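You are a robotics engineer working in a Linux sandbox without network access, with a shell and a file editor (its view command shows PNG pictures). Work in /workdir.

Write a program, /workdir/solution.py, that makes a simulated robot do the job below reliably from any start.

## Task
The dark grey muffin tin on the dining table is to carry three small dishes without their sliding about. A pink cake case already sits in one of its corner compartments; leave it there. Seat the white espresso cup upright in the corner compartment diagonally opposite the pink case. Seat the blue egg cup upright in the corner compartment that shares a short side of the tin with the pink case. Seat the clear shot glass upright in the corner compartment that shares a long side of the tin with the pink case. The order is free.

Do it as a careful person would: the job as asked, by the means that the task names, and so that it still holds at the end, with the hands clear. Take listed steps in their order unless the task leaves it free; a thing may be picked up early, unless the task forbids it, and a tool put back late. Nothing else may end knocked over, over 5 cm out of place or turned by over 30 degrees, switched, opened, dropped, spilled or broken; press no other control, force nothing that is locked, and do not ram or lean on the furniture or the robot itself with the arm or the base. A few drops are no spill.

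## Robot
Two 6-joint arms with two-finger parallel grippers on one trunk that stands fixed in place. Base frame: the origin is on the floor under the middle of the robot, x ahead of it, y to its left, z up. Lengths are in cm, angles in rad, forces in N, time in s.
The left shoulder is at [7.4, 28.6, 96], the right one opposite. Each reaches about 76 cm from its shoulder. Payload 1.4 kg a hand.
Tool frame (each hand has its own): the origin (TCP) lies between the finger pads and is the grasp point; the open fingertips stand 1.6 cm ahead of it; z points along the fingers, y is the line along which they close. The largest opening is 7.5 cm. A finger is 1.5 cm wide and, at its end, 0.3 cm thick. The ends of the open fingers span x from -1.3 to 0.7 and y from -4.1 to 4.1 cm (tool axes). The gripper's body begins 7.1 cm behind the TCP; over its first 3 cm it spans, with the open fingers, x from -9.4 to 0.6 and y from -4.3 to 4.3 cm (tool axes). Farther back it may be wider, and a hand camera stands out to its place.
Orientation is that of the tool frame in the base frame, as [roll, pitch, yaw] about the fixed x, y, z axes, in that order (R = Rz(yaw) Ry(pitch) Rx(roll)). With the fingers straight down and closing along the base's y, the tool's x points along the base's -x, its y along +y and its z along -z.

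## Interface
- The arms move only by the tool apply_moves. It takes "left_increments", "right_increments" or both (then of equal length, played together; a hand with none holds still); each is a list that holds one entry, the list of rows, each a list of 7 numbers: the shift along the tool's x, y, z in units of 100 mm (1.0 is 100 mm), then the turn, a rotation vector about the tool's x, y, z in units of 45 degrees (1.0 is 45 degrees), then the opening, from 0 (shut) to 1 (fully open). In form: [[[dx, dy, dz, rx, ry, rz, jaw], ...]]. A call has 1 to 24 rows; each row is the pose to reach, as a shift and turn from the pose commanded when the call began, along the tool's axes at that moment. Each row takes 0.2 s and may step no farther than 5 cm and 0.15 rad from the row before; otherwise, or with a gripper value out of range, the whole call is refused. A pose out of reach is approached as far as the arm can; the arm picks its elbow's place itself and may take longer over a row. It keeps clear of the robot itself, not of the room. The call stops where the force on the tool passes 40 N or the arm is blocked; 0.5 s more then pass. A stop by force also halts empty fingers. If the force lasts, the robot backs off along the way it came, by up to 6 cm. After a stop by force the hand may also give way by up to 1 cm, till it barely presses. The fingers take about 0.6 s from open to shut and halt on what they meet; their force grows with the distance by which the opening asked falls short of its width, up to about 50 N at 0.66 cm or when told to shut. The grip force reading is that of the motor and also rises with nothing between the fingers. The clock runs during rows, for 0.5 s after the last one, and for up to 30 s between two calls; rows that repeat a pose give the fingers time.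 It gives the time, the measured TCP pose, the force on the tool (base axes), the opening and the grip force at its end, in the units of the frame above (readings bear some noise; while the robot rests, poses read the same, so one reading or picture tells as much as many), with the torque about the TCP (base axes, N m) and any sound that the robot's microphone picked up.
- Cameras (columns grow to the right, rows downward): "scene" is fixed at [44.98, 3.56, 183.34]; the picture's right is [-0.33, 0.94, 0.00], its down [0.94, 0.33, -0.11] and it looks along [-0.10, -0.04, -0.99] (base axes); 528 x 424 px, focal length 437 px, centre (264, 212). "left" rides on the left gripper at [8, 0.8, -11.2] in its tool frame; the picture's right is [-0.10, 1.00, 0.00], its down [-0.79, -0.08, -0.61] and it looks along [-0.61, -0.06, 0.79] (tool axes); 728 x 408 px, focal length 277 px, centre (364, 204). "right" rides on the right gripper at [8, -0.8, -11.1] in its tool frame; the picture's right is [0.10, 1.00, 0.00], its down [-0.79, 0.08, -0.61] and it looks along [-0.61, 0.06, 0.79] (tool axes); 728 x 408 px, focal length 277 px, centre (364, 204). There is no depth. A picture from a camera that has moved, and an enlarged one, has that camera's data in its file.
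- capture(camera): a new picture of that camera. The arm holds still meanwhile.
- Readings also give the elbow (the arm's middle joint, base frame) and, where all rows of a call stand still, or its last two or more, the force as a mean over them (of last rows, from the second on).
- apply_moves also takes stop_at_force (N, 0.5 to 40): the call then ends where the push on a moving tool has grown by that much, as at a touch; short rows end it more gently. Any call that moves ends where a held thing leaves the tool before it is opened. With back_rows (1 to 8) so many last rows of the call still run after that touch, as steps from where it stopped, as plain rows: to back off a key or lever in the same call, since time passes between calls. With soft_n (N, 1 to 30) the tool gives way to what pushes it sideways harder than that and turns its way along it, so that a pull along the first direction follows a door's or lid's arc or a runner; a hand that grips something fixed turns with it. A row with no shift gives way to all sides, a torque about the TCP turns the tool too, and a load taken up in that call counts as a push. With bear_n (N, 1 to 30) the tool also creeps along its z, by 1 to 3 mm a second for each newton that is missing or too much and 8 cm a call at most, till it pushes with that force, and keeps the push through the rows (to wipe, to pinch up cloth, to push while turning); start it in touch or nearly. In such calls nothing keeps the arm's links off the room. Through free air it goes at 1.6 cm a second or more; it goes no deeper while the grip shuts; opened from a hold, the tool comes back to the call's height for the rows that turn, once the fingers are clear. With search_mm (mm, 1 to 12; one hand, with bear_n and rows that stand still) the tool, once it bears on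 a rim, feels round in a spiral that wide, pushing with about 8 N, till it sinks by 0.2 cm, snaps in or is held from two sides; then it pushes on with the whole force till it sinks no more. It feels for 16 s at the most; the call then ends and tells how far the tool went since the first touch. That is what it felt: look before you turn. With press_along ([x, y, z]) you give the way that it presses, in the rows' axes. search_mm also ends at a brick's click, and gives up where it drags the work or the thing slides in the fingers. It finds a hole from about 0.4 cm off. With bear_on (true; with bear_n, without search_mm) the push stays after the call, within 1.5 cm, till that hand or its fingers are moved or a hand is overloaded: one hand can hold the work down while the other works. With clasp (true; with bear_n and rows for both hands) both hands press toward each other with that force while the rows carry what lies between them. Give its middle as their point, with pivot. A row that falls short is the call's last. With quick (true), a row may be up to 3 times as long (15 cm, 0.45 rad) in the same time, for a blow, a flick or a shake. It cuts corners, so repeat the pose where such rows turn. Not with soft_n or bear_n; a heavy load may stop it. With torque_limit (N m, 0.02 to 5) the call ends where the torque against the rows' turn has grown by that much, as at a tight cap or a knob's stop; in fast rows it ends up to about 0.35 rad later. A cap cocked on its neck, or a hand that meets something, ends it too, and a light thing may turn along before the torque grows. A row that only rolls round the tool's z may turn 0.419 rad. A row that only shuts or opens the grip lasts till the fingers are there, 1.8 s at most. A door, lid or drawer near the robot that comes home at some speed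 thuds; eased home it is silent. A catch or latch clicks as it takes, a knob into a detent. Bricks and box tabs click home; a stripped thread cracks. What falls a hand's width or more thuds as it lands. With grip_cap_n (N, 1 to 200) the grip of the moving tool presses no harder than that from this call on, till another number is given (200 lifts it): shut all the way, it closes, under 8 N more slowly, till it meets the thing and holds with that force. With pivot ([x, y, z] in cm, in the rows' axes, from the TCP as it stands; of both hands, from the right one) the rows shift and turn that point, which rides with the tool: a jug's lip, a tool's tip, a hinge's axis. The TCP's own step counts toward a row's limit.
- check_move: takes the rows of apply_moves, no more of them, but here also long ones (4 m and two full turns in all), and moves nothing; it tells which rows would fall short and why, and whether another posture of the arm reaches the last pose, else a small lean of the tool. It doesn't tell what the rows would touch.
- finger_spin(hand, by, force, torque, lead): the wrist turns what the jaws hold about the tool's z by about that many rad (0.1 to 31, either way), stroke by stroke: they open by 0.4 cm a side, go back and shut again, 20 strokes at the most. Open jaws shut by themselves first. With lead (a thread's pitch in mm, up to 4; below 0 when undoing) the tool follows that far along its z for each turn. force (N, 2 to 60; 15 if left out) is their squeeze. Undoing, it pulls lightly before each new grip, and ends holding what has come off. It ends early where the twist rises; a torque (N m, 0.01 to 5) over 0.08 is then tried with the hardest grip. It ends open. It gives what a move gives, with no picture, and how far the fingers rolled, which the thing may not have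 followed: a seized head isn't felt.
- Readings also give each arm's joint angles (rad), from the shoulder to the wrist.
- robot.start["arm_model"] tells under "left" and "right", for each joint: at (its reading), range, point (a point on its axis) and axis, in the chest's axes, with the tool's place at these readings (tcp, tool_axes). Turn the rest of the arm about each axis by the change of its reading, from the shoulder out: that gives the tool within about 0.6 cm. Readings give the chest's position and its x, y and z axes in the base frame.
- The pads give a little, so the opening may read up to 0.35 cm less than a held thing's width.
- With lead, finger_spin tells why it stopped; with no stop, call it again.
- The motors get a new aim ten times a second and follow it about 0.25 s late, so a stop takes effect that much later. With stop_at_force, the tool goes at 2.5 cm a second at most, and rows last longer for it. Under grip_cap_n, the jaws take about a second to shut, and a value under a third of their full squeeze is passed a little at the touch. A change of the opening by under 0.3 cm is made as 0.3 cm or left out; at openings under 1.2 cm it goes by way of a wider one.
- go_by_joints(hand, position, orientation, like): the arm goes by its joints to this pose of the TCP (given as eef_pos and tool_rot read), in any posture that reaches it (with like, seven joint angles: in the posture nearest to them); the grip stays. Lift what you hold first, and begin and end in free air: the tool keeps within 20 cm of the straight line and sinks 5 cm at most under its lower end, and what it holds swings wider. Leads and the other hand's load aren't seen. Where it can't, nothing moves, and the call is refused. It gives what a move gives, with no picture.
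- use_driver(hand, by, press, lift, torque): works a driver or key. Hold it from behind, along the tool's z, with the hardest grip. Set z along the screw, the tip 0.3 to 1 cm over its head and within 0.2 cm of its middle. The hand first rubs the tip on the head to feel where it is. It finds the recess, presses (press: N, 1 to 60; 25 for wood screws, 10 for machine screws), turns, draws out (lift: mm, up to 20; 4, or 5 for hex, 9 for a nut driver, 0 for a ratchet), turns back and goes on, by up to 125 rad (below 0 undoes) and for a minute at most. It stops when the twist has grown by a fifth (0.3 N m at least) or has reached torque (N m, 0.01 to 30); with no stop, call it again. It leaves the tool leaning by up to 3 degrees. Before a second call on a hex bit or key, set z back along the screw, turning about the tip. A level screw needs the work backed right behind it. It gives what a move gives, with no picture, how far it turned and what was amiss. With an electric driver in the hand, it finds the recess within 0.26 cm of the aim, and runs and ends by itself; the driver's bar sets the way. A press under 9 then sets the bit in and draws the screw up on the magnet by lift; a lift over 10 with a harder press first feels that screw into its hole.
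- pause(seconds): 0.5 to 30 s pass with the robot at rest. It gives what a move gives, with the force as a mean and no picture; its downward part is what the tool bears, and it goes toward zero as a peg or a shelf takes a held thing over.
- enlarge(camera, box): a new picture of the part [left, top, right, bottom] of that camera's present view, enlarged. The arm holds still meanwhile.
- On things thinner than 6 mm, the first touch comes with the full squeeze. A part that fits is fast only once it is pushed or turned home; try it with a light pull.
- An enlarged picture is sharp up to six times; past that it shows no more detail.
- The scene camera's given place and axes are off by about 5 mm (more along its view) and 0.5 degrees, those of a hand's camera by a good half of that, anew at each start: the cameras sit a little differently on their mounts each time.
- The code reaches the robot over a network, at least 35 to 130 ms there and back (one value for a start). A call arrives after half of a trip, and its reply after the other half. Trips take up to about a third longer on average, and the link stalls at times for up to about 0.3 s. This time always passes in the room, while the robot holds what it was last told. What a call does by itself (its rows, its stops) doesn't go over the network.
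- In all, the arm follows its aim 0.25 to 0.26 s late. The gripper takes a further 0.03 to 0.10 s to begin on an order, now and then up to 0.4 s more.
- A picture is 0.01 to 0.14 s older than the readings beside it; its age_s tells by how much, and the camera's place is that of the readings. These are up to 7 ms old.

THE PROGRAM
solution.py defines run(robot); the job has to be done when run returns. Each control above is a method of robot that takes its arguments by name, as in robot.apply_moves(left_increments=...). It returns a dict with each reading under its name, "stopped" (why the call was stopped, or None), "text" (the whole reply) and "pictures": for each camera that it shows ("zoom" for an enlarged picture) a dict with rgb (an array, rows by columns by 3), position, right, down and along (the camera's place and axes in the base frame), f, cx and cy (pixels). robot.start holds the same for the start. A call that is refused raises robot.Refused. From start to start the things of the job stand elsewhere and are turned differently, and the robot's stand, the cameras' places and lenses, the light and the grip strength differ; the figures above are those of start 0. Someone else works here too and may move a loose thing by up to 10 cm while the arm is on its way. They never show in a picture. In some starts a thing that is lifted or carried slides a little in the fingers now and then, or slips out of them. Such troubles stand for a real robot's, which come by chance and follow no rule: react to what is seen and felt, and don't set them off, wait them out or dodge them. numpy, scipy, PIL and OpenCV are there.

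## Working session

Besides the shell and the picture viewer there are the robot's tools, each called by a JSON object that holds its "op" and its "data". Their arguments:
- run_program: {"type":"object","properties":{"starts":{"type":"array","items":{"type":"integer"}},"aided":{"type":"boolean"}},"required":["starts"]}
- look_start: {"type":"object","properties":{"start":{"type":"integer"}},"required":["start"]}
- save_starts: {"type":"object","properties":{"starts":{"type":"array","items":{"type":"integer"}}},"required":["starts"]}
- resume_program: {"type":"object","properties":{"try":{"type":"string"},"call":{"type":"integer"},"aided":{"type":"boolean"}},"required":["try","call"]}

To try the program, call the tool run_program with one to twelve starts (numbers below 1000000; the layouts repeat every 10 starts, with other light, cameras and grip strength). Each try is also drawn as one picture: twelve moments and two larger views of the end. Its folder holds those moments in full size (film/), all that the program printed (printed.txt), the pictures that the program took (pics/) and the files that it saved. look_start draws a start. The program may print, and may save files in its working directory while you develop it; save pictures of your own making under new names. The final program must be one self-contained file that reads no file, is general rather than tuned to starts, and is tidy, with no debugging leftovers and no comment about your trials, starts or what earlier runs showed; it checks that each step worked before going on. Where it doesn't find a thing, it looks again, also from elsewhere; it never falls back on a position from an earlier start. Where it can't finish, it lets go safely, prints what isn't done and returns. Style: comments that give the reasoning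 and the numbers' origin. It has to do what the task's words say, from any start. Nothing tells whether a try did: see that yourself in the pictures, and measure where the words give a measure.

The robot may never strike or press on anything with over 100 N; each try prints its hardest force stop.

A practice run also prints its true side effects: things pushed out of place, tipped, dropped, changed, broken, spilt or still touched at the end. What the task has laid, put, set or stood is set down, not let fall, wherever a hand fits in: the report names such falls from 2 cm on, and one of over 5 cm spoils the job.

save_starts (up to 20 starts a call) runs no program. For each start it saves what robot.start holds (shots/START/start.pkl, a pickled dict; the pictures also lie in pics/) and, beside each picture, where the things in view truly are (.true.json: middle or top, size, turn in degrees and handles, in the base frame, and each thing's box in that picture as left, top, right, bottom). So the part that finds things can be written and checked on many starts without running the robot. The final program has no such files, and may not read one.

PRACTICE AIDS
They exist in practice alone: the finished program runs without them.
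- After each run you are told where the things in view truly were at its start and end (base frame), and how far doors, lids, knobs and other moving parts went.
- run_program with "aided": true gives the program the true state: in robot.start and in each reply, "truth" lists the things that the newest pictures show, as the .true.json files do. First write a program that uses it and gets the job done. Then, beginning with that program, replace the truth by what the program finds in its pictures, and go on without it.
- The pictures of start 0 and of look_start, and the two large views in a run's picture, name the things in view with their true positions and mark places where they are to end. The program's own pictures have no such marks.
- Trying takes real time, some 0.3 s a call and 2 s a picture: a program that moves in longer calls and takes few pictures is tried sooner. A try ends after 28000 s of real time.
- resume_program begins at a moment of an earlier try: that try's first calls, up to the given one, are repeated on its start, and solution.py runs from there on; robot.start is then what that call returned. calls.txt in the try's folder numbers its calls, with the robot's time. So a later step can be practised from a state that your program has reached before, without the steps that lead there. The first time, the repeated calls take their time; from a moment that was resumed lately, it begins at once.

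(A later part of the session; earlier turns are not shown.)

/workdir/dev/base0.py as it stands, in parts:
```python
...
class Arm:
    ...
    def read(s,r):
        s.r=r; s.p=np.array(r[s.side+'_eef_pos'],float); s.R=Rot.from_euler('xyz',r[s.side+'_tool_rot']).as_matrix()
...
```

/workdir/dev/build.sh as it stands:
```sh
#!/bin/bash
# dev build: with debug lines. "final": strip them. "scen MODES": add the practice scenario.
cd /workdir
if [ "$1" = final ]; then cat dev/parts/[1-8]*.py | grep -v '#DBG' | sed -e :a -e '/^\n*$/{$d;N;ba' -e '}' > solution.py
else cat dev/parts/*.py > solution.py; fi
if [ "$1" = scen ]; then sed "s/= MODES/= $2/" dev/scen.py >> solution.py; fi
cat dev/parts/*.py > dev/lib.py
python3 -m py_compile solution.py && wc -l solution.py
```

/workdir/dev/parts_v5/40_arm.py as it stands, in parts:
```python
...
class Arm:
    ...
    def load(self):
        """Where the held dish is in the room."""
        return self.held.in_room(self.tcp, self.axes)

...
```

View /workdir/runs/033_start101/film.png

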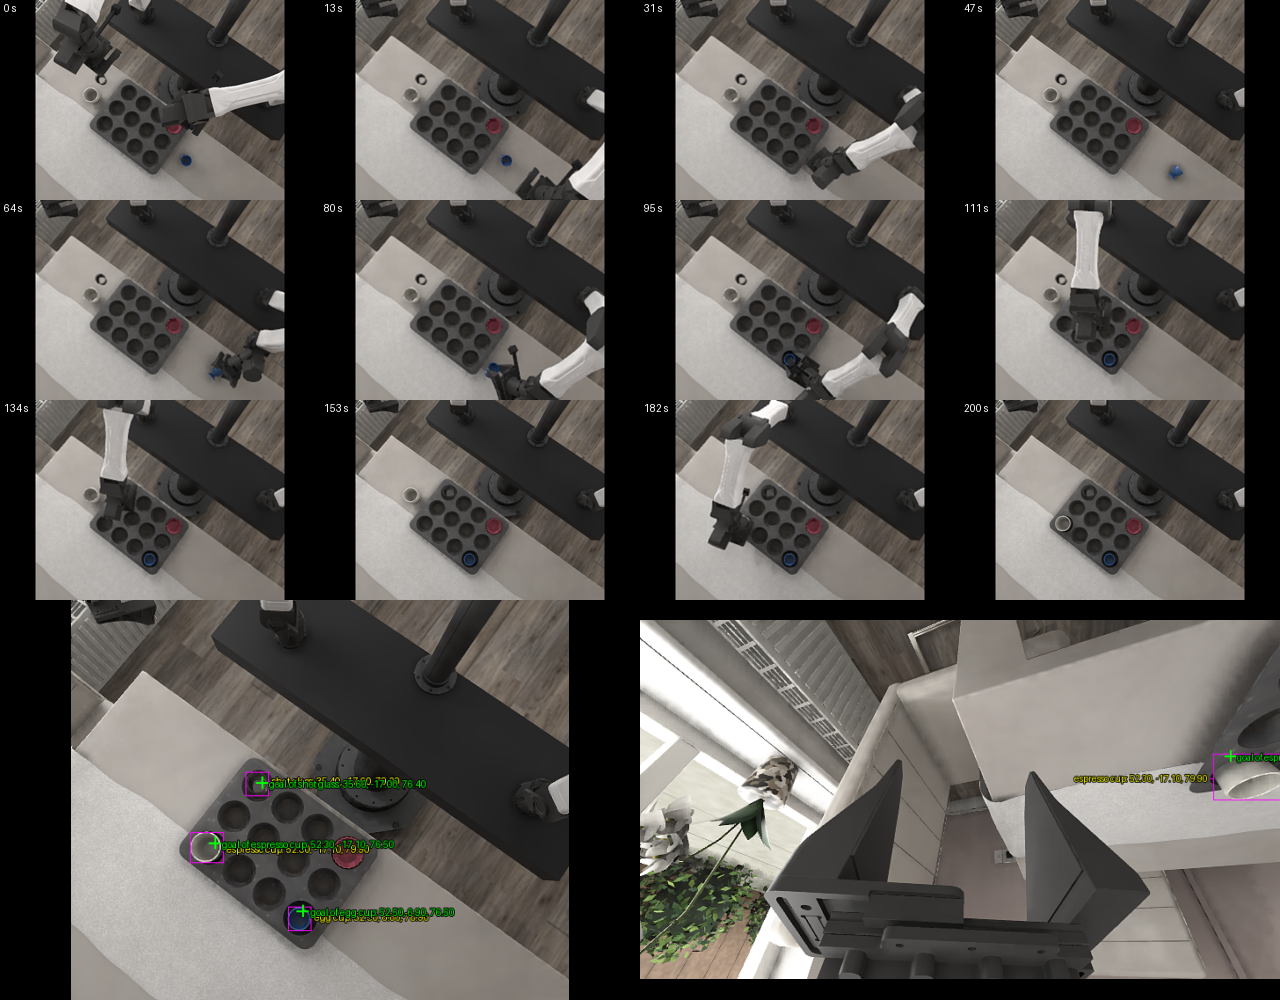

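View /workdir/runs/033_start105/film.png

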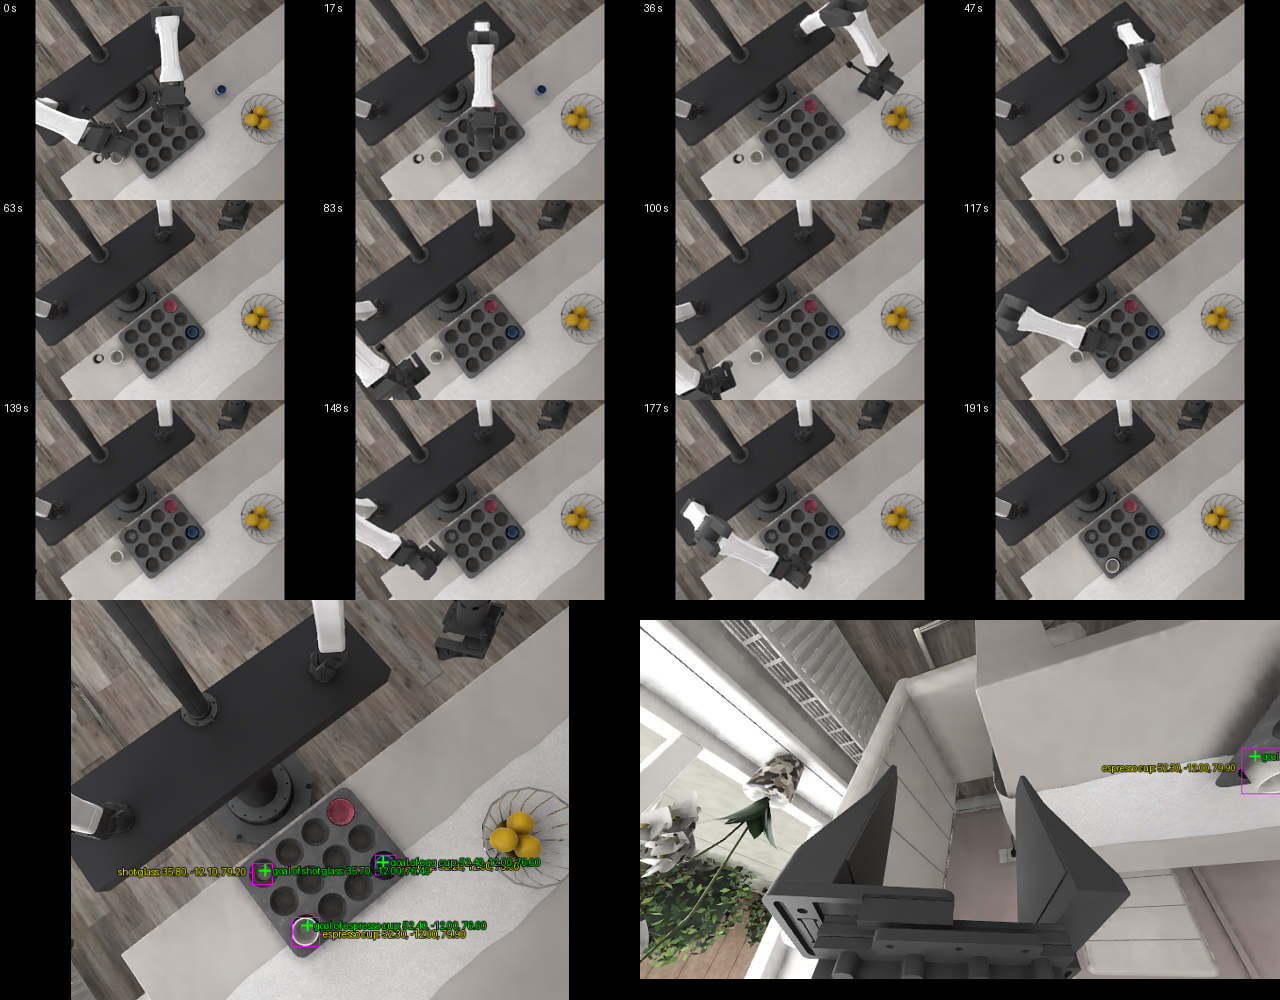

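{"op": "run_program", "data": {"starts": [110,111,112,113,114,115,116,117,118,119,120,121]}}

```text
start 110: the program ran to its end; ended at 177 s after 147 calls; force stops 0; side effects: none; picture: runs/034_start110/film.png
truly, at the start (base frame, cm): espresso cup middle [48.4, -28.3, 78.8], turned -71.0 degrees; muffin tin top [57.3, -17.0, 76.5], turned -90.0 degrees; egg cup middle [51.1, 31.4, 78.4], turned -68.0 degrees; muffin tin top [57.3, 7.0, 76.5], turned -90.0 degrees; shot glass middle [36.9, -27.0, 78.8], turned 161.0 degrees; muffin tin top [40.7, -17.0, 76.4], turned -90.0 degrees; cake case middle [40.7, 7.0, 78.1], turned -90.0 degrees; muffin tin middle [49.0, -5.0, 77.7], turned -90.0 degrees
truly, at the end (base frame, cm): espresso cup middle [57.3, -17.0, 79.9], turned -56.0 degrees; muffin tin top [57.4, -17.0, 76.5], turned -90.0 degrees; egg cup middle [57.3, 6.9, 78.9], turned -95.0 degrees; muffin tin top [57.3, 7.0, 76.5], turned -90.0 degrees; shot glass middle [40.8, -17.0, 79.2], turned 170.0 degrees; muffin tin top [40.7, -17.0, 76.4], turned -90.0 degrees
Starting afresh, as the egg cup is not where it was.

start 111: the program ran to its end; ended at 147 s after 131 calls; force stops 0; side effects: none; picture: runs/034_start111/film.png
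truly, at the start (base frame, cm): espresso cup middle [46.0, -29.0, 78.8], turned -90.0 degrees; muffin tin top [52.3, -17.0, 76.5], turned -90.0 degrees; egg cup middle [44.1, 19.1, 78.4], turned 95.0 degrees; muffin tin top [52.3, 7.0, 76.5], turned -90.0 degrees; shot glass middle [38.1, -30.1, 78.8], turned -90.0 degrees; muffin tin top [35.7, -17.0, 76.4], turned -90.0 degrees; cake case middle [35.7, 7.0, 78.1], turned -90.0 degrees; muffin tin middle [44.0, -5.0, 77.7], turned -90.0 degrees
truly, at the end (base frame, cm): espresso cup middle [52.3, -17.0, 79.9], turned -74.0 degrees; muffin tin top [52.3, -17.0, 76.5], turned -90.0 degrees; egg cup middle [52.1, 7.1, 78.9], turned 79.0 degrees; muffin tin top [52.3, 7.0, 76.5], turned -90.0 degrees; shot glass middle [35.5, -17.0, 79.2], turned -60.0 degrees; muffin tin top [35.7, -17.0, 76.4], turned -90.0 degrees

start 112: the program ran to its end; ended at 297 s after 222 calls; force stops 0; side effects: none; picture: runs/034_start112/film.png
truly, at the start (base frame, cm): espresso cup middle [49.5, -27.2, 78.8], turned -7.0 degrees; muffin tin top [57.3, -17.0, 76.5], turned -90.0 degrees; egg cup middle [54.2, 25.1, 78.4], turned 67.0 degrees; muffin tin top [57.3, 7.0, 76.5], turned -90.0 degrees; shot glass middle [38.2, -30.4, 78.8], turned 142.0 degrees; muffin tin top [40.7, -17.0, 76.4], turned -90.0 degrees; cake case middle [40.7, 7.0, 78.1], turned -90.0 degrees; muffin tin middle [49.0, -5.0, 77.7], turned -90.0 degrees
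truly, at the end (base frame, cm): espresso cup middle [57.3, -17.0, 79.9], turned 9.0 degrees; muffin tin top [57.3, -17.0, 76.5], turned -90.0 degrees; egg cup middle [57.5, 6.9, 78.9], turned 38.0 degrees; muffin tin top [57.3, 7.0, 76.5], turned -90.0 degrees; shot glass middle [40.9, -16.7, 79.2], turned 61.0 degrees; muffin tin top [40.7, -17.0, 76.4], turned -90.0 degrees
Starting afresh, as the shot glass is not where it was.
Starting afresh, as stopped in row 11 (right hand): the held thing left the tool; the commanded pose is now the measured one.

start 113: the program ran to its end; ended at 157 s after 134 calls; force stops 0; side effects: none; picture: runs/034_start113/film.png
truly, at the start (base frame, cm): espresso cup middle [50.4, -28.3, 78.8], turned 94.0 degrees; muffin tin top [57.3, -17.0, 76.5], turned -90.0 degrees; egg cup middle [43.2, 24.0, 78.4], turned -103.0 degrees; muffin tin top [57.3, 7.0, 76.5], turned -90.0 degrees; shot glass middle [36.9, -27.9, 78.8], turned -173.0 degrees; muffin tin top [40.7, -17.0, 76.4], turned -90.0 degrees; cake case middle [40.7, 7.0, 78.1], turned -90.0 degrees; muffin tin middle [49.0, -5.0, 77.7], turned -90.0 degrees
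truly, at the end (base frame, cm): espresso cup middle [57.3, -17.0, 79.9], turned 109.0 degrees; muffin tin top [57.3, -17.0, 76.5], turned -90.0 degrees; egg cup middle [57.5, 7.0, 78.9], turned -115.0 degrees; muffin tin top [57.3, 7.0, 76.5], turned -90.0 degrees; shot glass middle [40.6, -17.0, 79.2], turned -165.0 degrees; muffin tin top [40.7, -17.0, 76.4], turned -90.0 degrees

start 114: the program ran to its end; ended at 167 s after 133 calls; force stops 0; side effects: none; picture: runs/034_start114/film.png
truly, at the start (base frame, cm): espresso cup middle [46.0, -28.2, 78.8], turned 49.0 degrees; muffin tin top [52.3, -17.0, 76.5], turned -90.0 degrees; egg cup middle [48.7, 32.4, 78.4], turned 135.0 degrees; muffin tin top [52.3, 7.0, 76.5], turned -90.0 degrees; shot glass middle [32.9, -30.1, 78.8], turned -16.0 degrees; muffin tin top [35.7, -17.0, 76.4], turned -90.0 degrees; cake case middle [35.7, 7.0, 78.1], turned -90.0 degrees; muffin tin middle [44.0, -5.0, 77.7], turned -90.0 degrees; table runner middle [68.0, 22.8, 75.0], its own corners [[52.6, 120.8, 76.1], [52.8, -58.2, 58.0], [82.4, -58.3, 56.3], [82.5, 119.7, 76.1]], 96% lying open; lemon middle [65.5, 33.5, 79.8], turned -93.0 degrees
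truly, at the end (base frame, cm): espresso cup middle [52.3, -17.0, 79.9], turned 64.0 degrees; muffin tin top [52.4, -17.0, 76.5], turned -90.0 degrees; egg cup middle [52.4, 7.0, 78.9], turned 105.0 degrees; muffin tin top [52.3, 7.0, 76.5], turned -90.0 degrees; shot glass middle [35.7, -17.1, 79.2], turned 15.0 degrees

start 115: the program ran to its end; ended at 158 s after 131 calls; force stops 0; side effects: none; picture: runs/034_start115/film.png
truly, at the start (base frame, cm): espresso cup middle [39.0, -23.0, 78.8], turned 85.0 degrees; muffin tin top [52.3, -12.0, 76.5], turned -90.0 degrees; egg cup middle [45.1, 36.9, 78.4], turned -1.0 degrees; muffin tin top [52.3, 12.0, 76.5], turned -90.0 degrees; shot glass middle [34.2, -30.4, 78.8], turned -87.0 degrees; muffin tin top [35.7, -12.0, 76.4], turned -90.0 degrees; cake case middle [35.7, 12.0, 78.1], turned -90.0 degrees; muffin tin middle [44.0, 0.0, 77.7], turned -90.0 degrees
truly, at the end (base frame, cm): espresso cup middle [52.3, -11.9, 79.9], turned 87.0 degrees; muffin tin top [52.4, -12.0, 76.5], turned -90.0 degrees; egg cup middle [52.2, 12.0, 78.9], turned -46.0 degrees; muffin tin top [52.3, 12.0, 76.5], turned -90.0 degrees; shot glass middle [35.5, -11.9, 79.2], turned -58.0 degrees

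start 116: the program ran to its end; ended at 235 s after 199 calls; force stops 0; side effects: none; picture: runs/034_start116/film.png
truly, at the start (base frame, cm): espresso cup middle [49.7, -27.9, 78.8], turned -25.0 degrees; muffin tin top [57.3, -17.0, 76.5], turned -90.0 degrees; egg cup middle [49.8, 18.5, 78.4], turned -174.0 degrees; muffin tin top [57.3, 7.0, 76.5], turned -90.0 degrees; shot glass middle [39.4, -33.0, 78.8], turned 104.0 degrees; muffin tin top [40.7, -17.0, 76.4], turned -90.0 degrees; cake case middle [40.7, 7.0, 78.1], turned -90.0 degrees; muffin tin middle [49.0, -5.0, 77.7], turned -90.0 degrees
truly, at the end (base frame, cm): espresso cup middle [55.1, -22.6, 79.8], turned -56.0 degrees; muffin tin top [55.2, -22.6, 76.5], turned -101.0 degrees; egg cup middle [59.7, 0.9, 78.9], turned 172.0 degrees; muffin tin top [59.7, 0.9, 76.5], turned -101.0 degrees; shot glass middle [38.8, -19.5, 79.2], turned 119.0 degrees; muffin tin top [38.8, -19.5, 76.4], turned -101.0 degrees
Starting afresh, as the tin is not where it was.

start 117: the program ran to its end; ended at 171 s after 146 calls; force stops 0; side effects: none; picture: runs/034_start117/film.png
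truly, at the start (base frame, cm): espresso cup middle [52.1, -28.9, 78.8], turned 97.0 degrees; muffin tin top [62.3, -17.0, 76.5], turned -90.0 degrees; egg cup middle [54.4, 29.4, 78.4], turned -28.0 degrees; muffin tin top [62.3, 7.0, 76.5], turned -90.0 degrees; shot glass middle [44.5, -34.0, 78.8], turned 80.0 degrees; muffin tin top [45.7, -17.0, 76.4], turned -90.0 degrees; cake case middle [45.7, 7.0, 78.1], turned -90.0 degrees; muffin tin middle [54.0, -5.0, 77.7], turned -90.0 degrees
truly, at the end (base frame, cm): espresso cup middle [62.4, -17.0, 79.9], turned 112.0 degrees; muffin tin top [62.4, -17.0, 76.5], turned -90.0 degrees; egg cup middle [62.3, 7.0, 78.9], turned -74.0 degrees; muffin tin top [62.4, 7.0, 76.5], turned -90.0 degrees; shot glass middle [45.9, -16.9, 79.2], turned 95.0 degrees; muffin tin top [45.7, -17.0, 76.4], turned -90.0 degrees
Starting afresh, as the egg cup is not where it was.

start 118: the program ran to its end; ended at 179 s after 148 calls; force stops 0; side effects: none; picture: runs/034_start118/film.png
truly, at the start (base frame, cm): espresso cup middle [51.0, -29.0, 78.8], turned -90.0 degrees; muffin tin top [57.3, -17.0, 76.5], turned -90.0 degrees; egg cup middle [42.0, 32.2, 78.4], turned -100.0 degrees; muffin tin top [57.3, 7.0, 76.5], turned -90.0 degrees; shot glass middle [38.5, -35.2, 78.8], turned 155.0 degrees; muffin tin top [40.7, -17.0, 76.4], turned -90.0 degrees; cake case middle [40.7, 7.0, 78.1], turned -90.0 degrees; muffin tin middle [49.0, -5.0, 77.7], turned -90.0 degrees
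truly, at the end (base frame, cm): espresso cup middle [57.3, -17.0, 79.9], turned -75.0 degrees; muffin tin top [57.3, -17.0, 76.5], turned -90.0 degrees; egg cup middle [57.3, 6.9, 78.9], turned -130.0 degrees; muffin tin top [57.3, 7.0, 76.5], turned -90.0 degrees; shot glass middle [40.7, -17.0, 79.2], turned -159.0 degrees; muffin tin top [40.7, -17.0, 76.4], turned -90.0 degrees
Starting afresh, as the espresso cup is not where it was.

start 119: the program ran to its end; ended at 213 s after 170 calls; force stops 0; side effects: none; picture: runs/034_start119/film.png
truly, at the start (base frame, cm): espresso cup middle [48.8, -26.9, 78.8], turned 90.0 degrees; muffin tin top [57.3, -17.0, 76.5], turned -90.0 degrees; egg cup middle [42.7, 30.1, 78.4], turned -47.0 degrees; muffin tin top [57.3, 7.0, 76.5], turned -90.0 degrees; shot glass middle [41.2, -29.7, 78.8], turned -95.0 degrees; muffin tin top [40.7, -17.0, 76.4], turned -90.0 degrees; cake case middle [40.7, 7.0, 78.1], turned -90.0 degrees; muffin tin middle [49.0, -5.0, 77.7], turned -90.0 degrees
truly, at the end (base frame, cm): espresso cup middle [57.3, -17.0, 79.9], turned 109.0 degrees; muffin tin top [57.3, -17.0, 76.5], turned -90.0 degrees; egg cup middle [57.2, 7.0, 78.9], turned -75.0 degrees; muffin tin top [57.3, 7.0, 76.5], turned -90.0 degrees; shot glass middle [40.6, -16.9, 79.2], turned -79.0 degrees; muffin tin top [40.7, -17.0, 76.4], turned -90.0 degrees
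Starting afresh, as the egg cup is not where it was.
Starting afresh, as stopped in row 7 (right hand): the held thing left the tool; the commanded pose is now the measured one.

start 120: the program ran to its end; ended at 180 s after 146 calls; force stops 0; side effects: none; picture: runs/034_start120/film.png
truly, at the start (base frame, cm): espresso cup middle [48.4, -28.3, 78.8], turned -71.0 degrees; muffin tin top [57.3, -17.0, 76.5], turned -90.0 degrees; egg cup middle [51.1, 31.4, 78.4], turned -68.0 degrees; muffin tin top [57.3, 7.0, 76.5], turned -90.0 degrees; shot glass middle [36.9, -27.0, 78.8], turned 161.0 degrees; muffin tin top [40.7, -17.0, 76.4], turned -90.0 degrees; cake case middle [40.7, 7.0, 78.1], turned -90.0 degrees; muffin tin middle [49.0, -5.0, 77.7], turned -90.0 degrees
truly, at the end (base frame, cm): espresso cup middle [57.4, -16.9, 79.9], turned -56.0 degrees; muffin tin top [57.4, -17.0, 76.5], turned -90.0 degrees; egg cup middle [57.4, 6.9, 78.9], turned -97.0 degrees; muffin tin top [57.3, 7.0, 76.5], turned -90.0 degrees; shot glass middle [40.6, -17.2, 79.2], turned 176.0 degrees; muffin tin top [40.7, -17.0, 76.4], turned -90.0 degrees
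Starting afresh, as the espresso cup is not where it was.

start 121: the program ran to its end; ended at 149 s after 131 calls; force stops 0; side effects: none; picture: runs/034_start121/film.png
truly, at the start (base frame, cm): espresso cup middle [46.0, -29.0, 78.8], turned -90.0 degrees; muffin tin top [52.3, -17.0, 76.5], turned -90.0 degrees; egg cup middle [44.1, 19.1, 78.4], turned 95.0 degrees; muffin tin top [52.3, 7.0, 76.5], turned -90.0 degrees; shot glass middle [38.1, -30.1, 78.8], turned -90.0 degrees; muffin tin top [35.7, -17.0, 76.4], turned -90.0 degrees; cake case middle [35.7, 7.0, 78.1], turned -90.0 degrees; muffin tin middle [44.0, -5.0, 77.7], turned -90.0 degrees
truly, at the end (base frame, cm): espresso cup middle [52.3, -17.0, 79.9], turned -75.0 degrees; muffin tin top [52.3, -17.0, 76.5], turned -90.0 degrees; egg cup middle [52.2, 7.0, 78.9], turned 79.0 degrees; muffin tin top [52.3, 7.0, 76.5], turned -90.0 degrees; shot glass middle [35.4, -17.2, 79.2], turned -60.0 degrees; muffin tin top [35.7, -17.0, 76.4], turned -90.0 degrees
```

```bash
cd /workdir; cmp solution.py dev/final_v5.py && echo same; cut -c1-170 runs/034_start116/calls.txt | head -90; ls runs/034_start116/pics | head -60
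```

```text
same
1 5.2 s apply_moves
2 5.3 s capture
3 6.2 s enlarge
4 6.6 s enlarge
5 7.0 s enlarge
6 10.6 s apply_moves
7 13.9 s apply_moves
8 14.0 s capture
9 16.9 s apply_moves
10 16.9 s capture
11 17.3 s enlarge
12 20.9 s apply_moves
13 22.8 s apply_moves
14 22.9 s capture
15 23.2 s enlarge
16 25.5 s apply_moves
17 26.6 s apply_moves
18 26.7 s capture
19 26.9 s enlarge
20 29.1 s apply_moves
21 30.4 s apply_moves
22 31.6 s apply_moves
23 31.6 s capture
24 31.9 s enlarge
25 34.2 s apply_moves
26 36.1 s apply_moves
27 36.1 s capture
28 36.4 s enlarge
29 40.1 s apply_moves
30 40.1 s capture
31 40.4 s enlarge
32 41.8 s apply_moves
33 43.3 s apply_moves
34 43.3 s capture
35 43.6 s enlarge
36 47.3 s apply_moves
37 47.4 s capture
38 47.6 s enlarge
39 50.5 s apply_moves
40 51.7 s apply_moves
41 52.8 s apply_moves
42 52.9 s capture
43 53.1 s enlarge
44 55.0 s apply_moves
45 55.1 s capture
46 55.4 s enlarge
47 57.8 s apply_moves
48 57.9 s capture
49 58.1 s enlarge
50 60.4 s apply_moves
51 61.8 s apply_moves
52 62.9 s apply_moves
53 63.0 s capture
54 63.3 s enlarge
55 64.9 s apply_moves
56 65.0 s capture
57 65.3 s enlarge
58 68.0 s apply_moves
59 68.0 s capture
60 68.3 s enlarge
61 70.3 s apply_moves
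62 70.4 s capture
63 70.6 s enlarge
64 72.9 s apply_moves
65 72.9 s capture
66 73.2 s enlarge
67 75.2 s apply_moves
68 76.5 s apply_moves
69 78.7 s apply_moves
70 80.1 s apply_moves
71 82.0 s apply_moves
72 86.0 s apply_moves
73 86.1 s capture
74 86.7 s enlarge
75 86.8 s enlarge
76 87.0 s enlarge
77 91.5 s apply_moves
78 91.5 s capture
79 91.8 s enlarge
80 95.8 s apply_moves
81 98.0 s apply_moves
82 98.1 s capture
83 98.3 s enlarge
84 100.7 s apply_moves
85 100.8 s capture
86 101.0 s enlarge
87 103.2 s apply_moves
88 103.2 s capture
89 103.4 s enlarge
90 105.9 s apply_moves
000_left.json
000_left.png
000_right.json
000_right.png
000_scene.json
000_scene.png
003_scene.json
003_scene.png
004_zoom.json
004_zoom.png
005_zoom.json
005_zoom.png
006_zoom.json
006_zoom.png
010_left.json
010_left.png
013_left.json
013_left.png
014_zoom.json
014_zoom.png
018_left.json
018_left.png
019_zoom.json
019_zoom.png
022_left.json
022_left.png
023_zoom.json
023_zoom.png
028_left.json
028_left.png
029_zoom.json
029_zoom.png
033_left.json
033_left.png
034_zoom.json
034_zoom.png
037_left.json
037_left.png
038_zoom.json
038_zoom.png
041_left.json
041_left.png
042_zoom.json
042_zoom.png
045_left.json
045_left.png
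046_zoom.json
046_zoom.png
051_left.json
051_left.png
052_zoom.json
052_zoom.png
054_left.json
054_left.png
055_zoom.json
055_zoom.png
057_left.json
057_left.png
059_zoom.json
059_zoom.png
```

View /workdir/runs/034_start116/film.png

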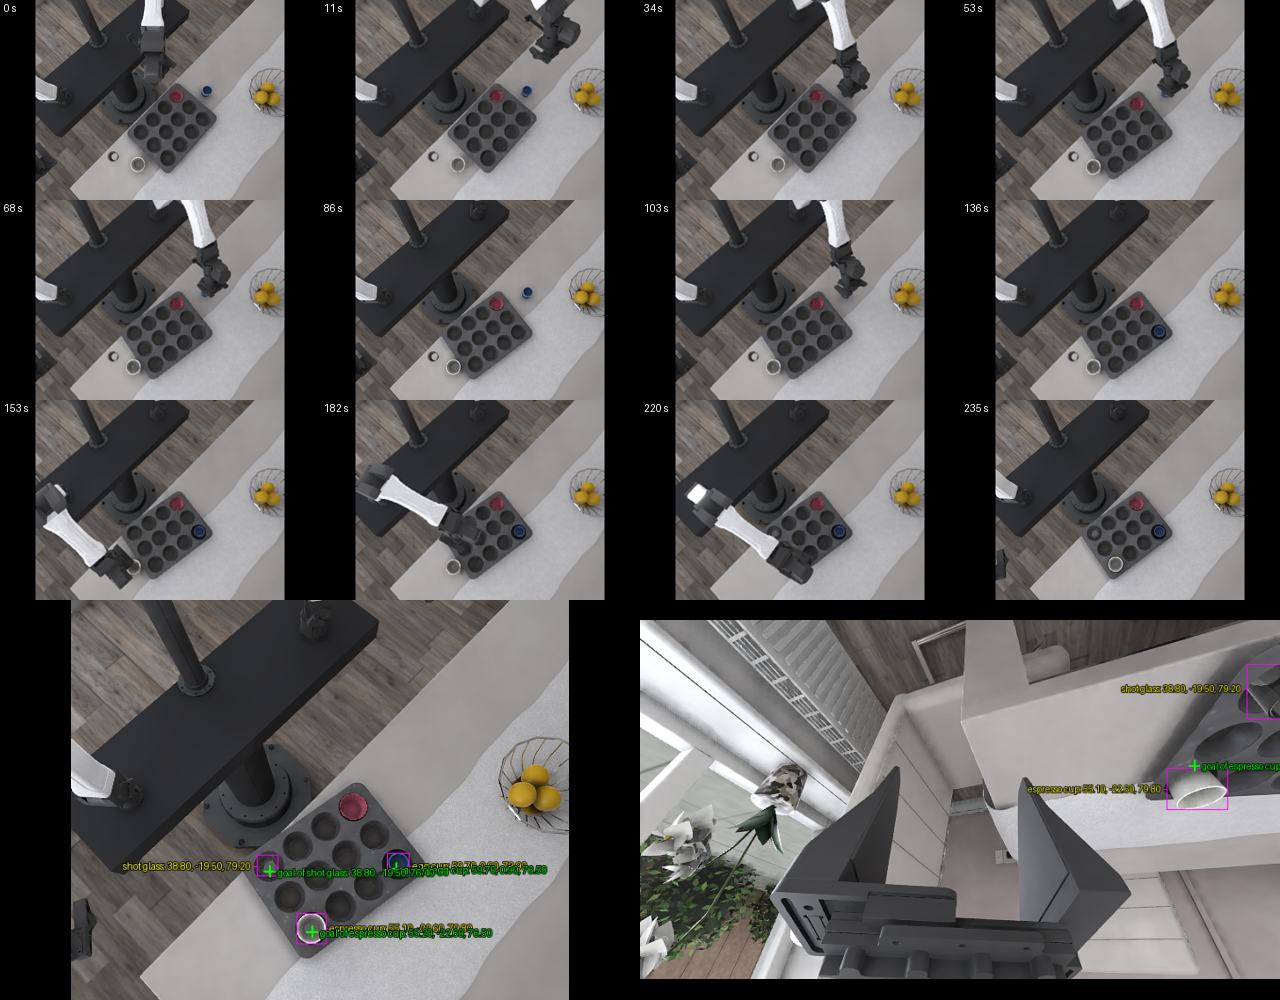

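View /workdir/runs/034_start112/film.png

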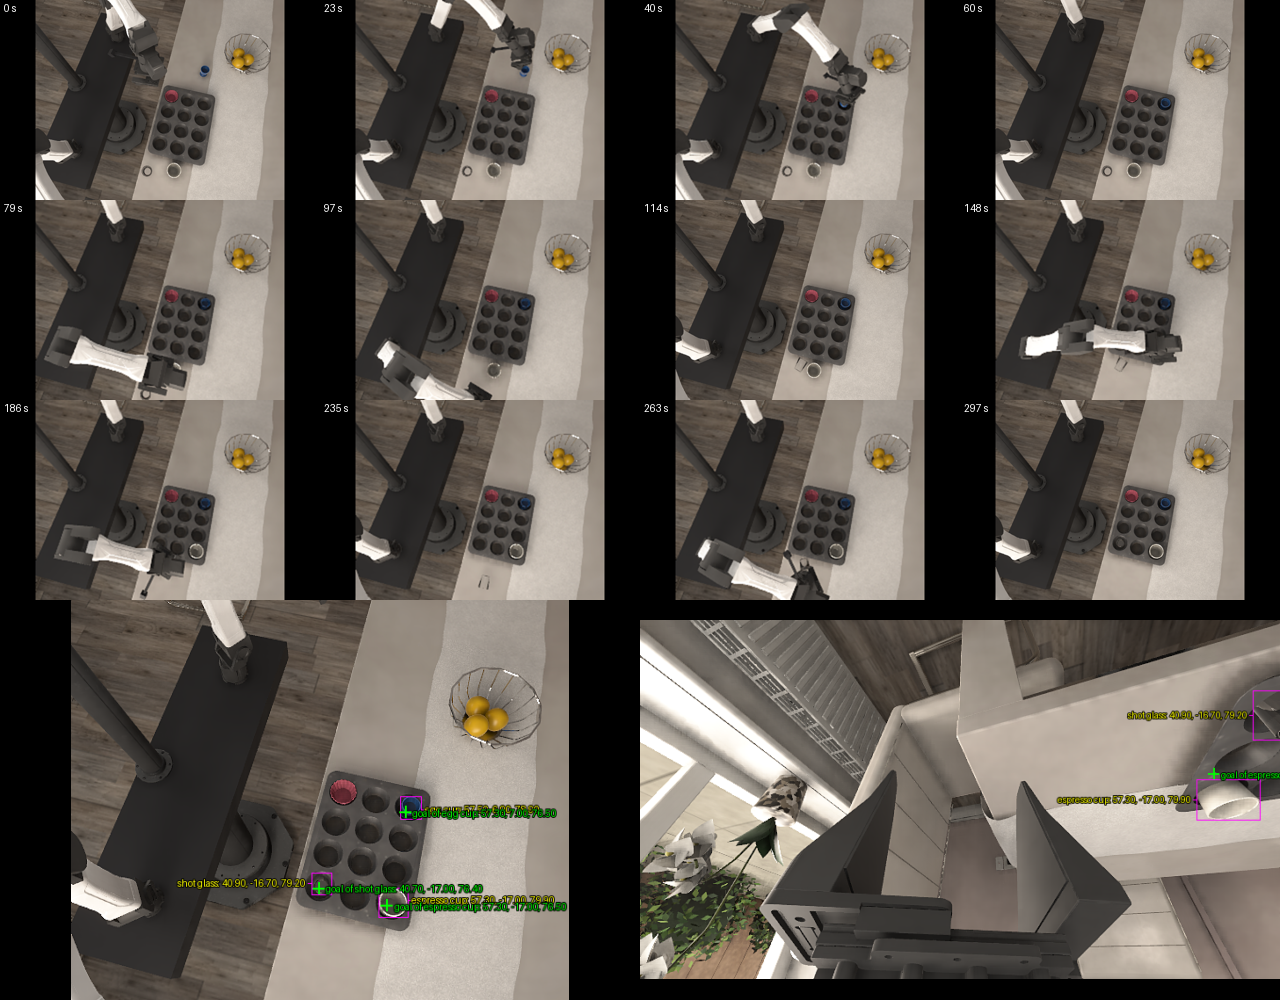

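View /workdir/runs/034_start119/film.png

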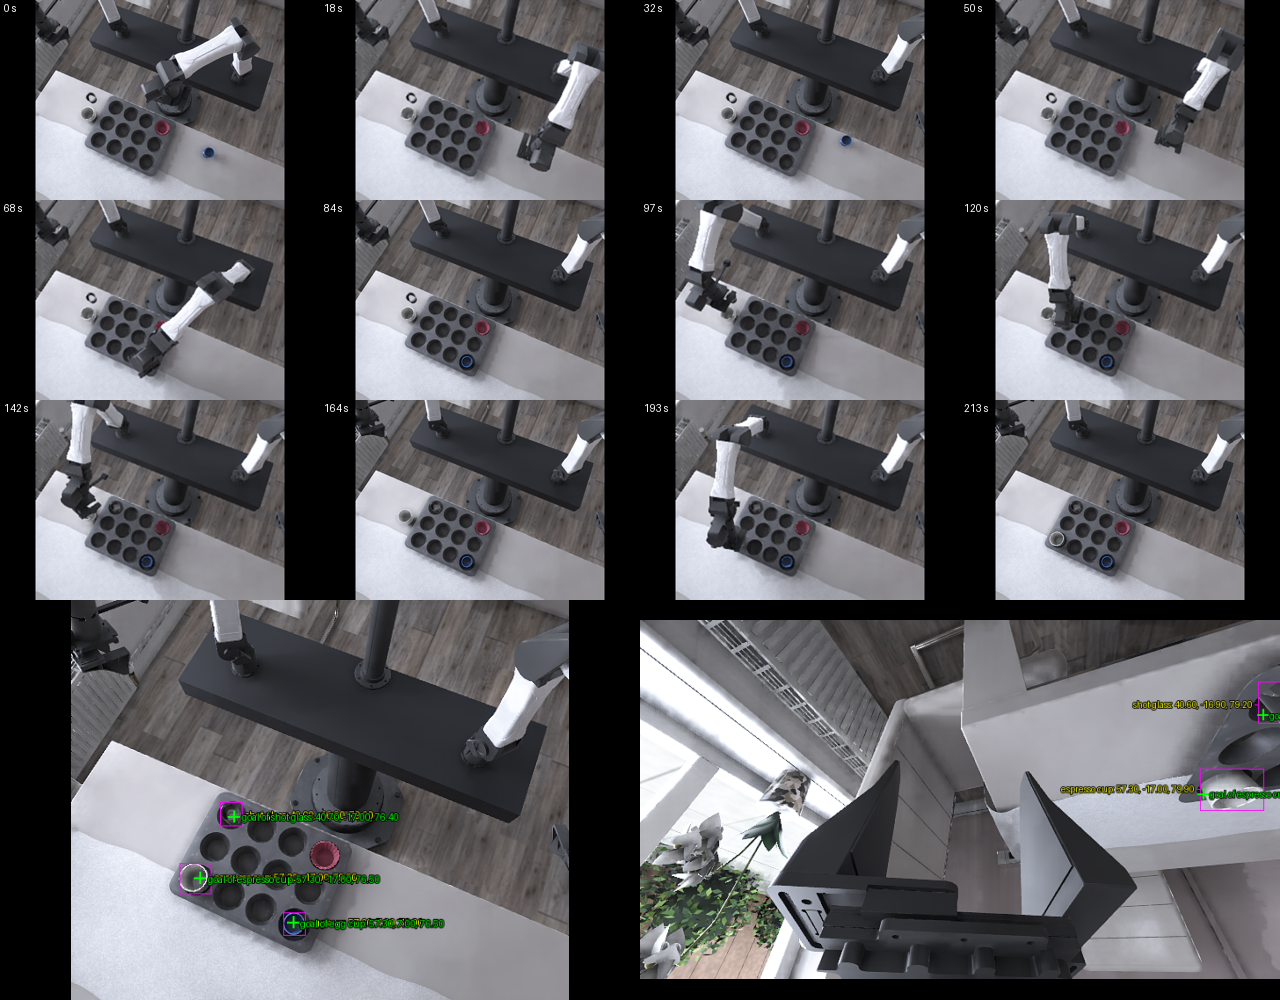

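```bash
cd /workdir; python3 - <<'E'
import glob,json,cv2,numpy as np,os
fs=sorted(glob.glob('runs/034_start116/pics/*_left.png'))[1:13]
ims=[]
for f in fs:
    j=json.load(open(f[:-3]+'json'))
    print(os.path.basename(f),{k:(np.round(v,2).tolist() if isinstance(v,list) else v) for k,v in j.items() if k in('position','along','time','age_s')})
    im=cv2.resize(cv2.imread(f),(520,291)); cv2.putText(im,os.path.basename(f),(4,18),0,.6,(0,255,255),2); ims.append(im)
while len(ims)%3: ims.append(ims[0]*0)
cv2.imwrite('v/a.png',np.vstack([np.hstack(ims[i:i+3]) for i in range(0,len(ims),3)]))
E
```

```text
010_left.png {'position': [33.63, 8.73, 100.1], 'along': [0.62, -0.58, -0.53], 'age_s': 0.042}
013_left.png {'position': [38.71, 22.87, 98.57], 'along': [0.7, -0.28, -0.65], 'age_s': 0.025}
018_left.png {'position': [35.15, 24.03, 91.44], 'along': [0.87, -0.34, -0.36], 'age_s': 0.048}
022_left.png {'position': [36.73, 23.47, 88.67], 'along': [0.87, -0.33, -0.36], 'age_s': 0.051}
028_left.png {'position': [38.06, 23.07, 86.09], 'along': [0.87, -0.33, -0.35], 'age_s': 0.023}
033_left.png {'position': [37.64, 23.18, 90.59], 'along': [0.87, -0.33, -0.38], 'age_s': 0.045}
037_left.png {'position': [46.91, 15.51, 90.75], 'along': [0.77, -0.52, -0.37], 'age_s': 0.05}
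041_left.png {'position': [46.95, 15.47, 91.12], 'along': [0.77, -0.52, -0.38], 'age_s': 0.044}
045_left.png {'position': [38.16, 22.81, 91.14], 'along': [0.87, -0.34, -0.35], 'age_s': 0.021}
051_left.png {'position': [38.12, 23.08, 87.2], 'along': [0.88, -0.34, -0.34], 'age_s': 0.045}
054_left.png {'position': [39.15, 22.8, 86.39], 'along': [0.89, -0.34, -0.29], 'age_s': 0.045}
057_left.png {'position': [38.16, 23.05, 87.6], 'along': [0.88, -0.34, -0.35], 'age_s': 0.024}
```

View /workdir/v/a.png

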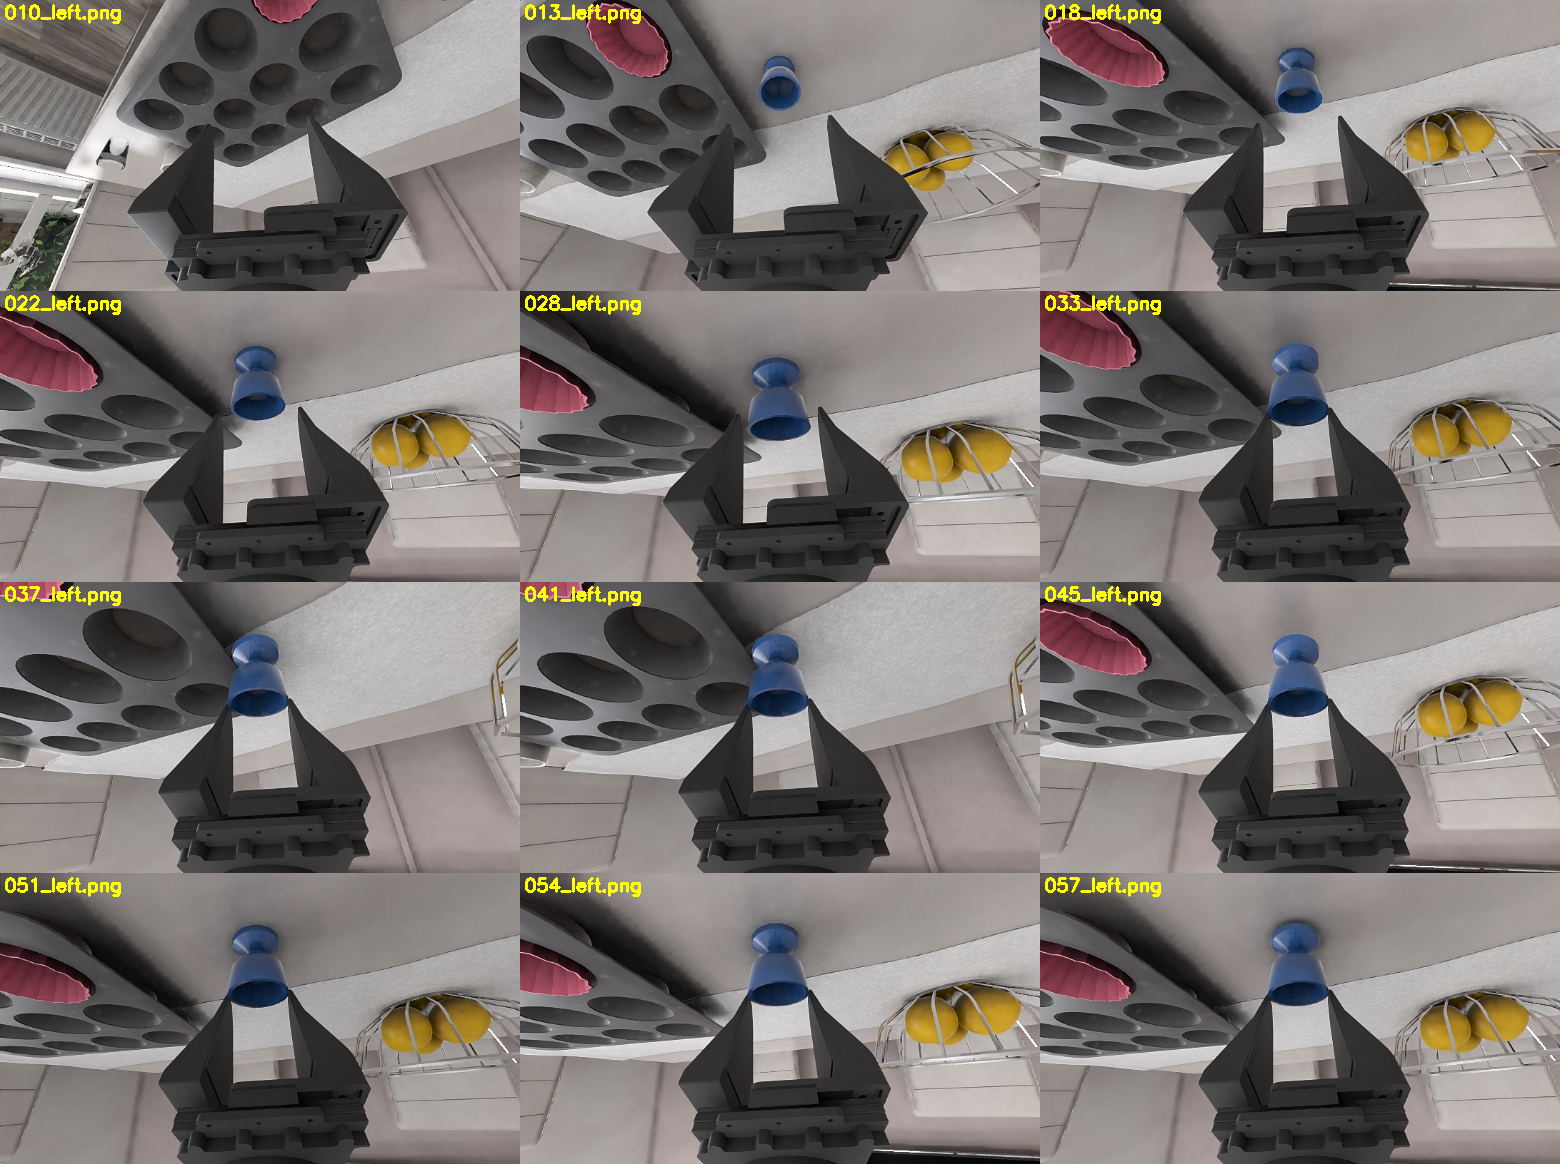

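```bash
cd /workdir; dev/build.sh
```

```text
1842 solution.py
```

{"op": "run_program", "data": {"starts": [116], "aided": true}}

```text
start 116: the program ran to its end; ended at 181 s after 147 calls; force stops 0; side effects: none; picture: runs/035_start116/film.png
truly, at the start (base frame, cm): espresso cup middle [49.7, -27.9, 78.8], turned -25.0 degrees; muffin tin top [57.3, -17.0, 76.5], turned -90.0 degrees; egg cup middle [49.8, 18.5, 78.4], turned -174.0 degrees; muffin tin top [57.3, 7.0, 76.5], turned -90.0 degrees; shot glass middle [39.4, -33.0, 78.8], turned 104.0 degrees; muffin tin top [40.7, -17.0, 76.4], turned -90.0 degrees; cake case middle [40.7, 7.0, 78.1], turned -90.0 degrees; muffin tin middle [49.0, -5.0, 77.7], turned -90.0 degrees
truly, at the end (base frame, cm): espresso cup middle [57.3, -17.0, 79.9], turned -10.0 degrees; muffin tin top [57.4, -17.0, 76.6], turned -90.0 degrees; egg cup middle [57.3, 6.9, 79.0], turned 170.0 degrees; muffin tin top [57.3, 7.0, 76.6], turned -90.0 degrees; shot glass middle [40.6, -17.0, 79.2], turned 131.0 degrees; muffin tin top [40.7, -17.0, 76.4], turned -90.0 degrees
Starting afresh, as the shot glass is not where it was.
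```

```bash
cd /workdir; grep -l "TRUTH muffin" runs/*/log.txt | while read f; do python3 - "$f" <<'E'
import sys,re
P=[[float(x) for x in m.split(',')] for m in re.findall(r'TRUTH muffin tin \[(.*?)\]',open(sys.argv[1]).read())]
d=max(((p[0]-P[0][0])**2+(p[1]-P[0][1])**2)**.5 for p in P)
if d>1: print(sys.argv[1],round(d,1),P[:8])
E
done; ls runs/*/log.txt | wc -l
cat > solution.py <<'E'
import numpy as np
from scipy.spatial.transform import Rotation
def tell(tag, r):
    t={x['name']:(x.get('centre'),x.get('tilt'),x.get('turn')) for x in r.get('truth') or [] if x['name'] in('egg cup','muffin tin')}
    print(tag, r['time'], r['left_eef_pos'], r['left_force'], t)
def run(robot):
    r=robot.capture(camera='scene'); tell('scene',r) if 'left_eef_pos' in r else print([ (x['name'],x.get('centre')) for x in r['truth']])
    r=robot.capture(camera='left'); print([ (x['name'],x.get('centre'),x.get('tilt')) for x in r['truth'] if 'centre' in x])
    r=robot.pause(seconds=0.5); tell('pause',r)
E
```

```text
runs/017_start17/log.txt 2.3 [[54.0, -5.0, 77.7], [53.1, -2.9, 77.7]]
runs/022_start57/log.txt 4.7 [[54.0, -5.0, 77.7], [52.8, -9.5, 77.7], [52.9, -9.6, 77.7]]
88
```

{"op": "resume_program", "data": {"try": "runs/034_start116", "call": 28, "aided": true}}

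```text
start 116: the program ran to its end; ended at 38 s after 3 calls; force stops 0; side effects: egg cup is still touched; picture: runs/036_start116/film.png
truly, at the start (base frame, cm): espresso cup middle [49.7, -27.9, 78.8], turned -25.0 degrees; muffin tin top [57.3, -17.0, 76.5], turned -90.0 degrees; egg cup middle [49.8, 18.5, 78.4], turned -174.0 degrees; muffin tin top [57.3, 7.0, 76.5], turned -90.0 degrees; shot glass middle [39.4, -33.0, 78.8], turned 104.0 degrees; muffin tin top [40.7, -17.0, 76.4], turned -90.0 degrees; cake case middle [40.7, 7.0, 78.1], turned -90.0 degrees; muffin tin middle [49.0, -5.0, 77.7], turned -90.0 degrees
truly, at the end (base frame, cm): espresso cup middle [49.7, -27.9, 78.8], turned -25.0 degrees; muffin tin top [57.3, -17.0, 76.5], turned -90.0 degrees; egg cup middle [49.2, 18.8, 81.3], turned -173.0 degrees; muffin tin top [57.3, 7.0, 76.5], turned -90.0 degrees; shot glass middle [39.4, -33.0, 78.8], turned 104.0 degrees; muffin tin top [40.7, -17.0, 76.4], turned -90.0 degrees; cake case middle [40.7, 7.0, 78.1], turned -90.0 degrees; muffin tin middle [49.0, -5.0, 77.7], turned -90.0 degrees; table runner middle [73.0, 22.8, 75.0], its own corners [[57.6, 120.8, 76.1], [57.8, -58.2, 58.0], [87.4, -58.3, 56.3], [87.5, 119.7, 76.1]], 96% lying open; lemon middle [70.5, 33.5, 79.8], turned -93.0 degrees; lemon middle [70.3, 39.5, 79.7], turned -86.0 degrees; wire fruit basket middle [73.0, 37.0, 81.1], turned -90.0 degrees; lemon middle [75.4, 36.7, 79.9], turned -90.0 degrees
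[('espresso cup', [49.7, -27.9, 78.8]), ('muffin tin', None), ('egg cup', [49.2, 18.8, 81.3]), ('muffin tin', None), ('shot glass', [39.4, -33.0, 78.8]), ('muffin tin', None), ('cake case', [40.7, 7.0, 78.1]), ('muffin tin', [49.0, -5.0, 77.7]), ('table runner', [73.0, 22.8, 75.0]), ('lemon', [70.5, 33.5, 79.8]), ('lemon', [70.3, 39.5, 79.7]), ('wire fruit basket', [73.0, 37.0, 81.1]), ('lemon', [75.4, 36.7, 79.9])]
[('espresso cup', [49.7, -27.9, 78.8], 0), ('egg cup', [49.2, 18.8, 81.3], 1), ('shot glass', [39.4, -33.0, 78.8], 0), ('cake case', [40.7, 7.0, 78.1], 0), ('muffin tin', [49.0, -5.0, 77.7], 0), ('table runner', [73.0, 22.8, 75.0], None), ('lemon', [70.5, 33.5, 79.8], 10), ('lemon', [70.3, 39.5, 79.7], 25), ('wire fruit basket', [73.0, 37.0, 81.1], 0), ('lemon', [75.4, 36.7, 79.9], 31)]
pause 37.6 [49.34, 18.7, 84.98] [-0.1, 0.2, -2.2] {'muffin tin': ([49.0, -5.0, 77.7], 0, None), 'egg cup': ([49.2, 18.8, 81.3], 1, None)}
```

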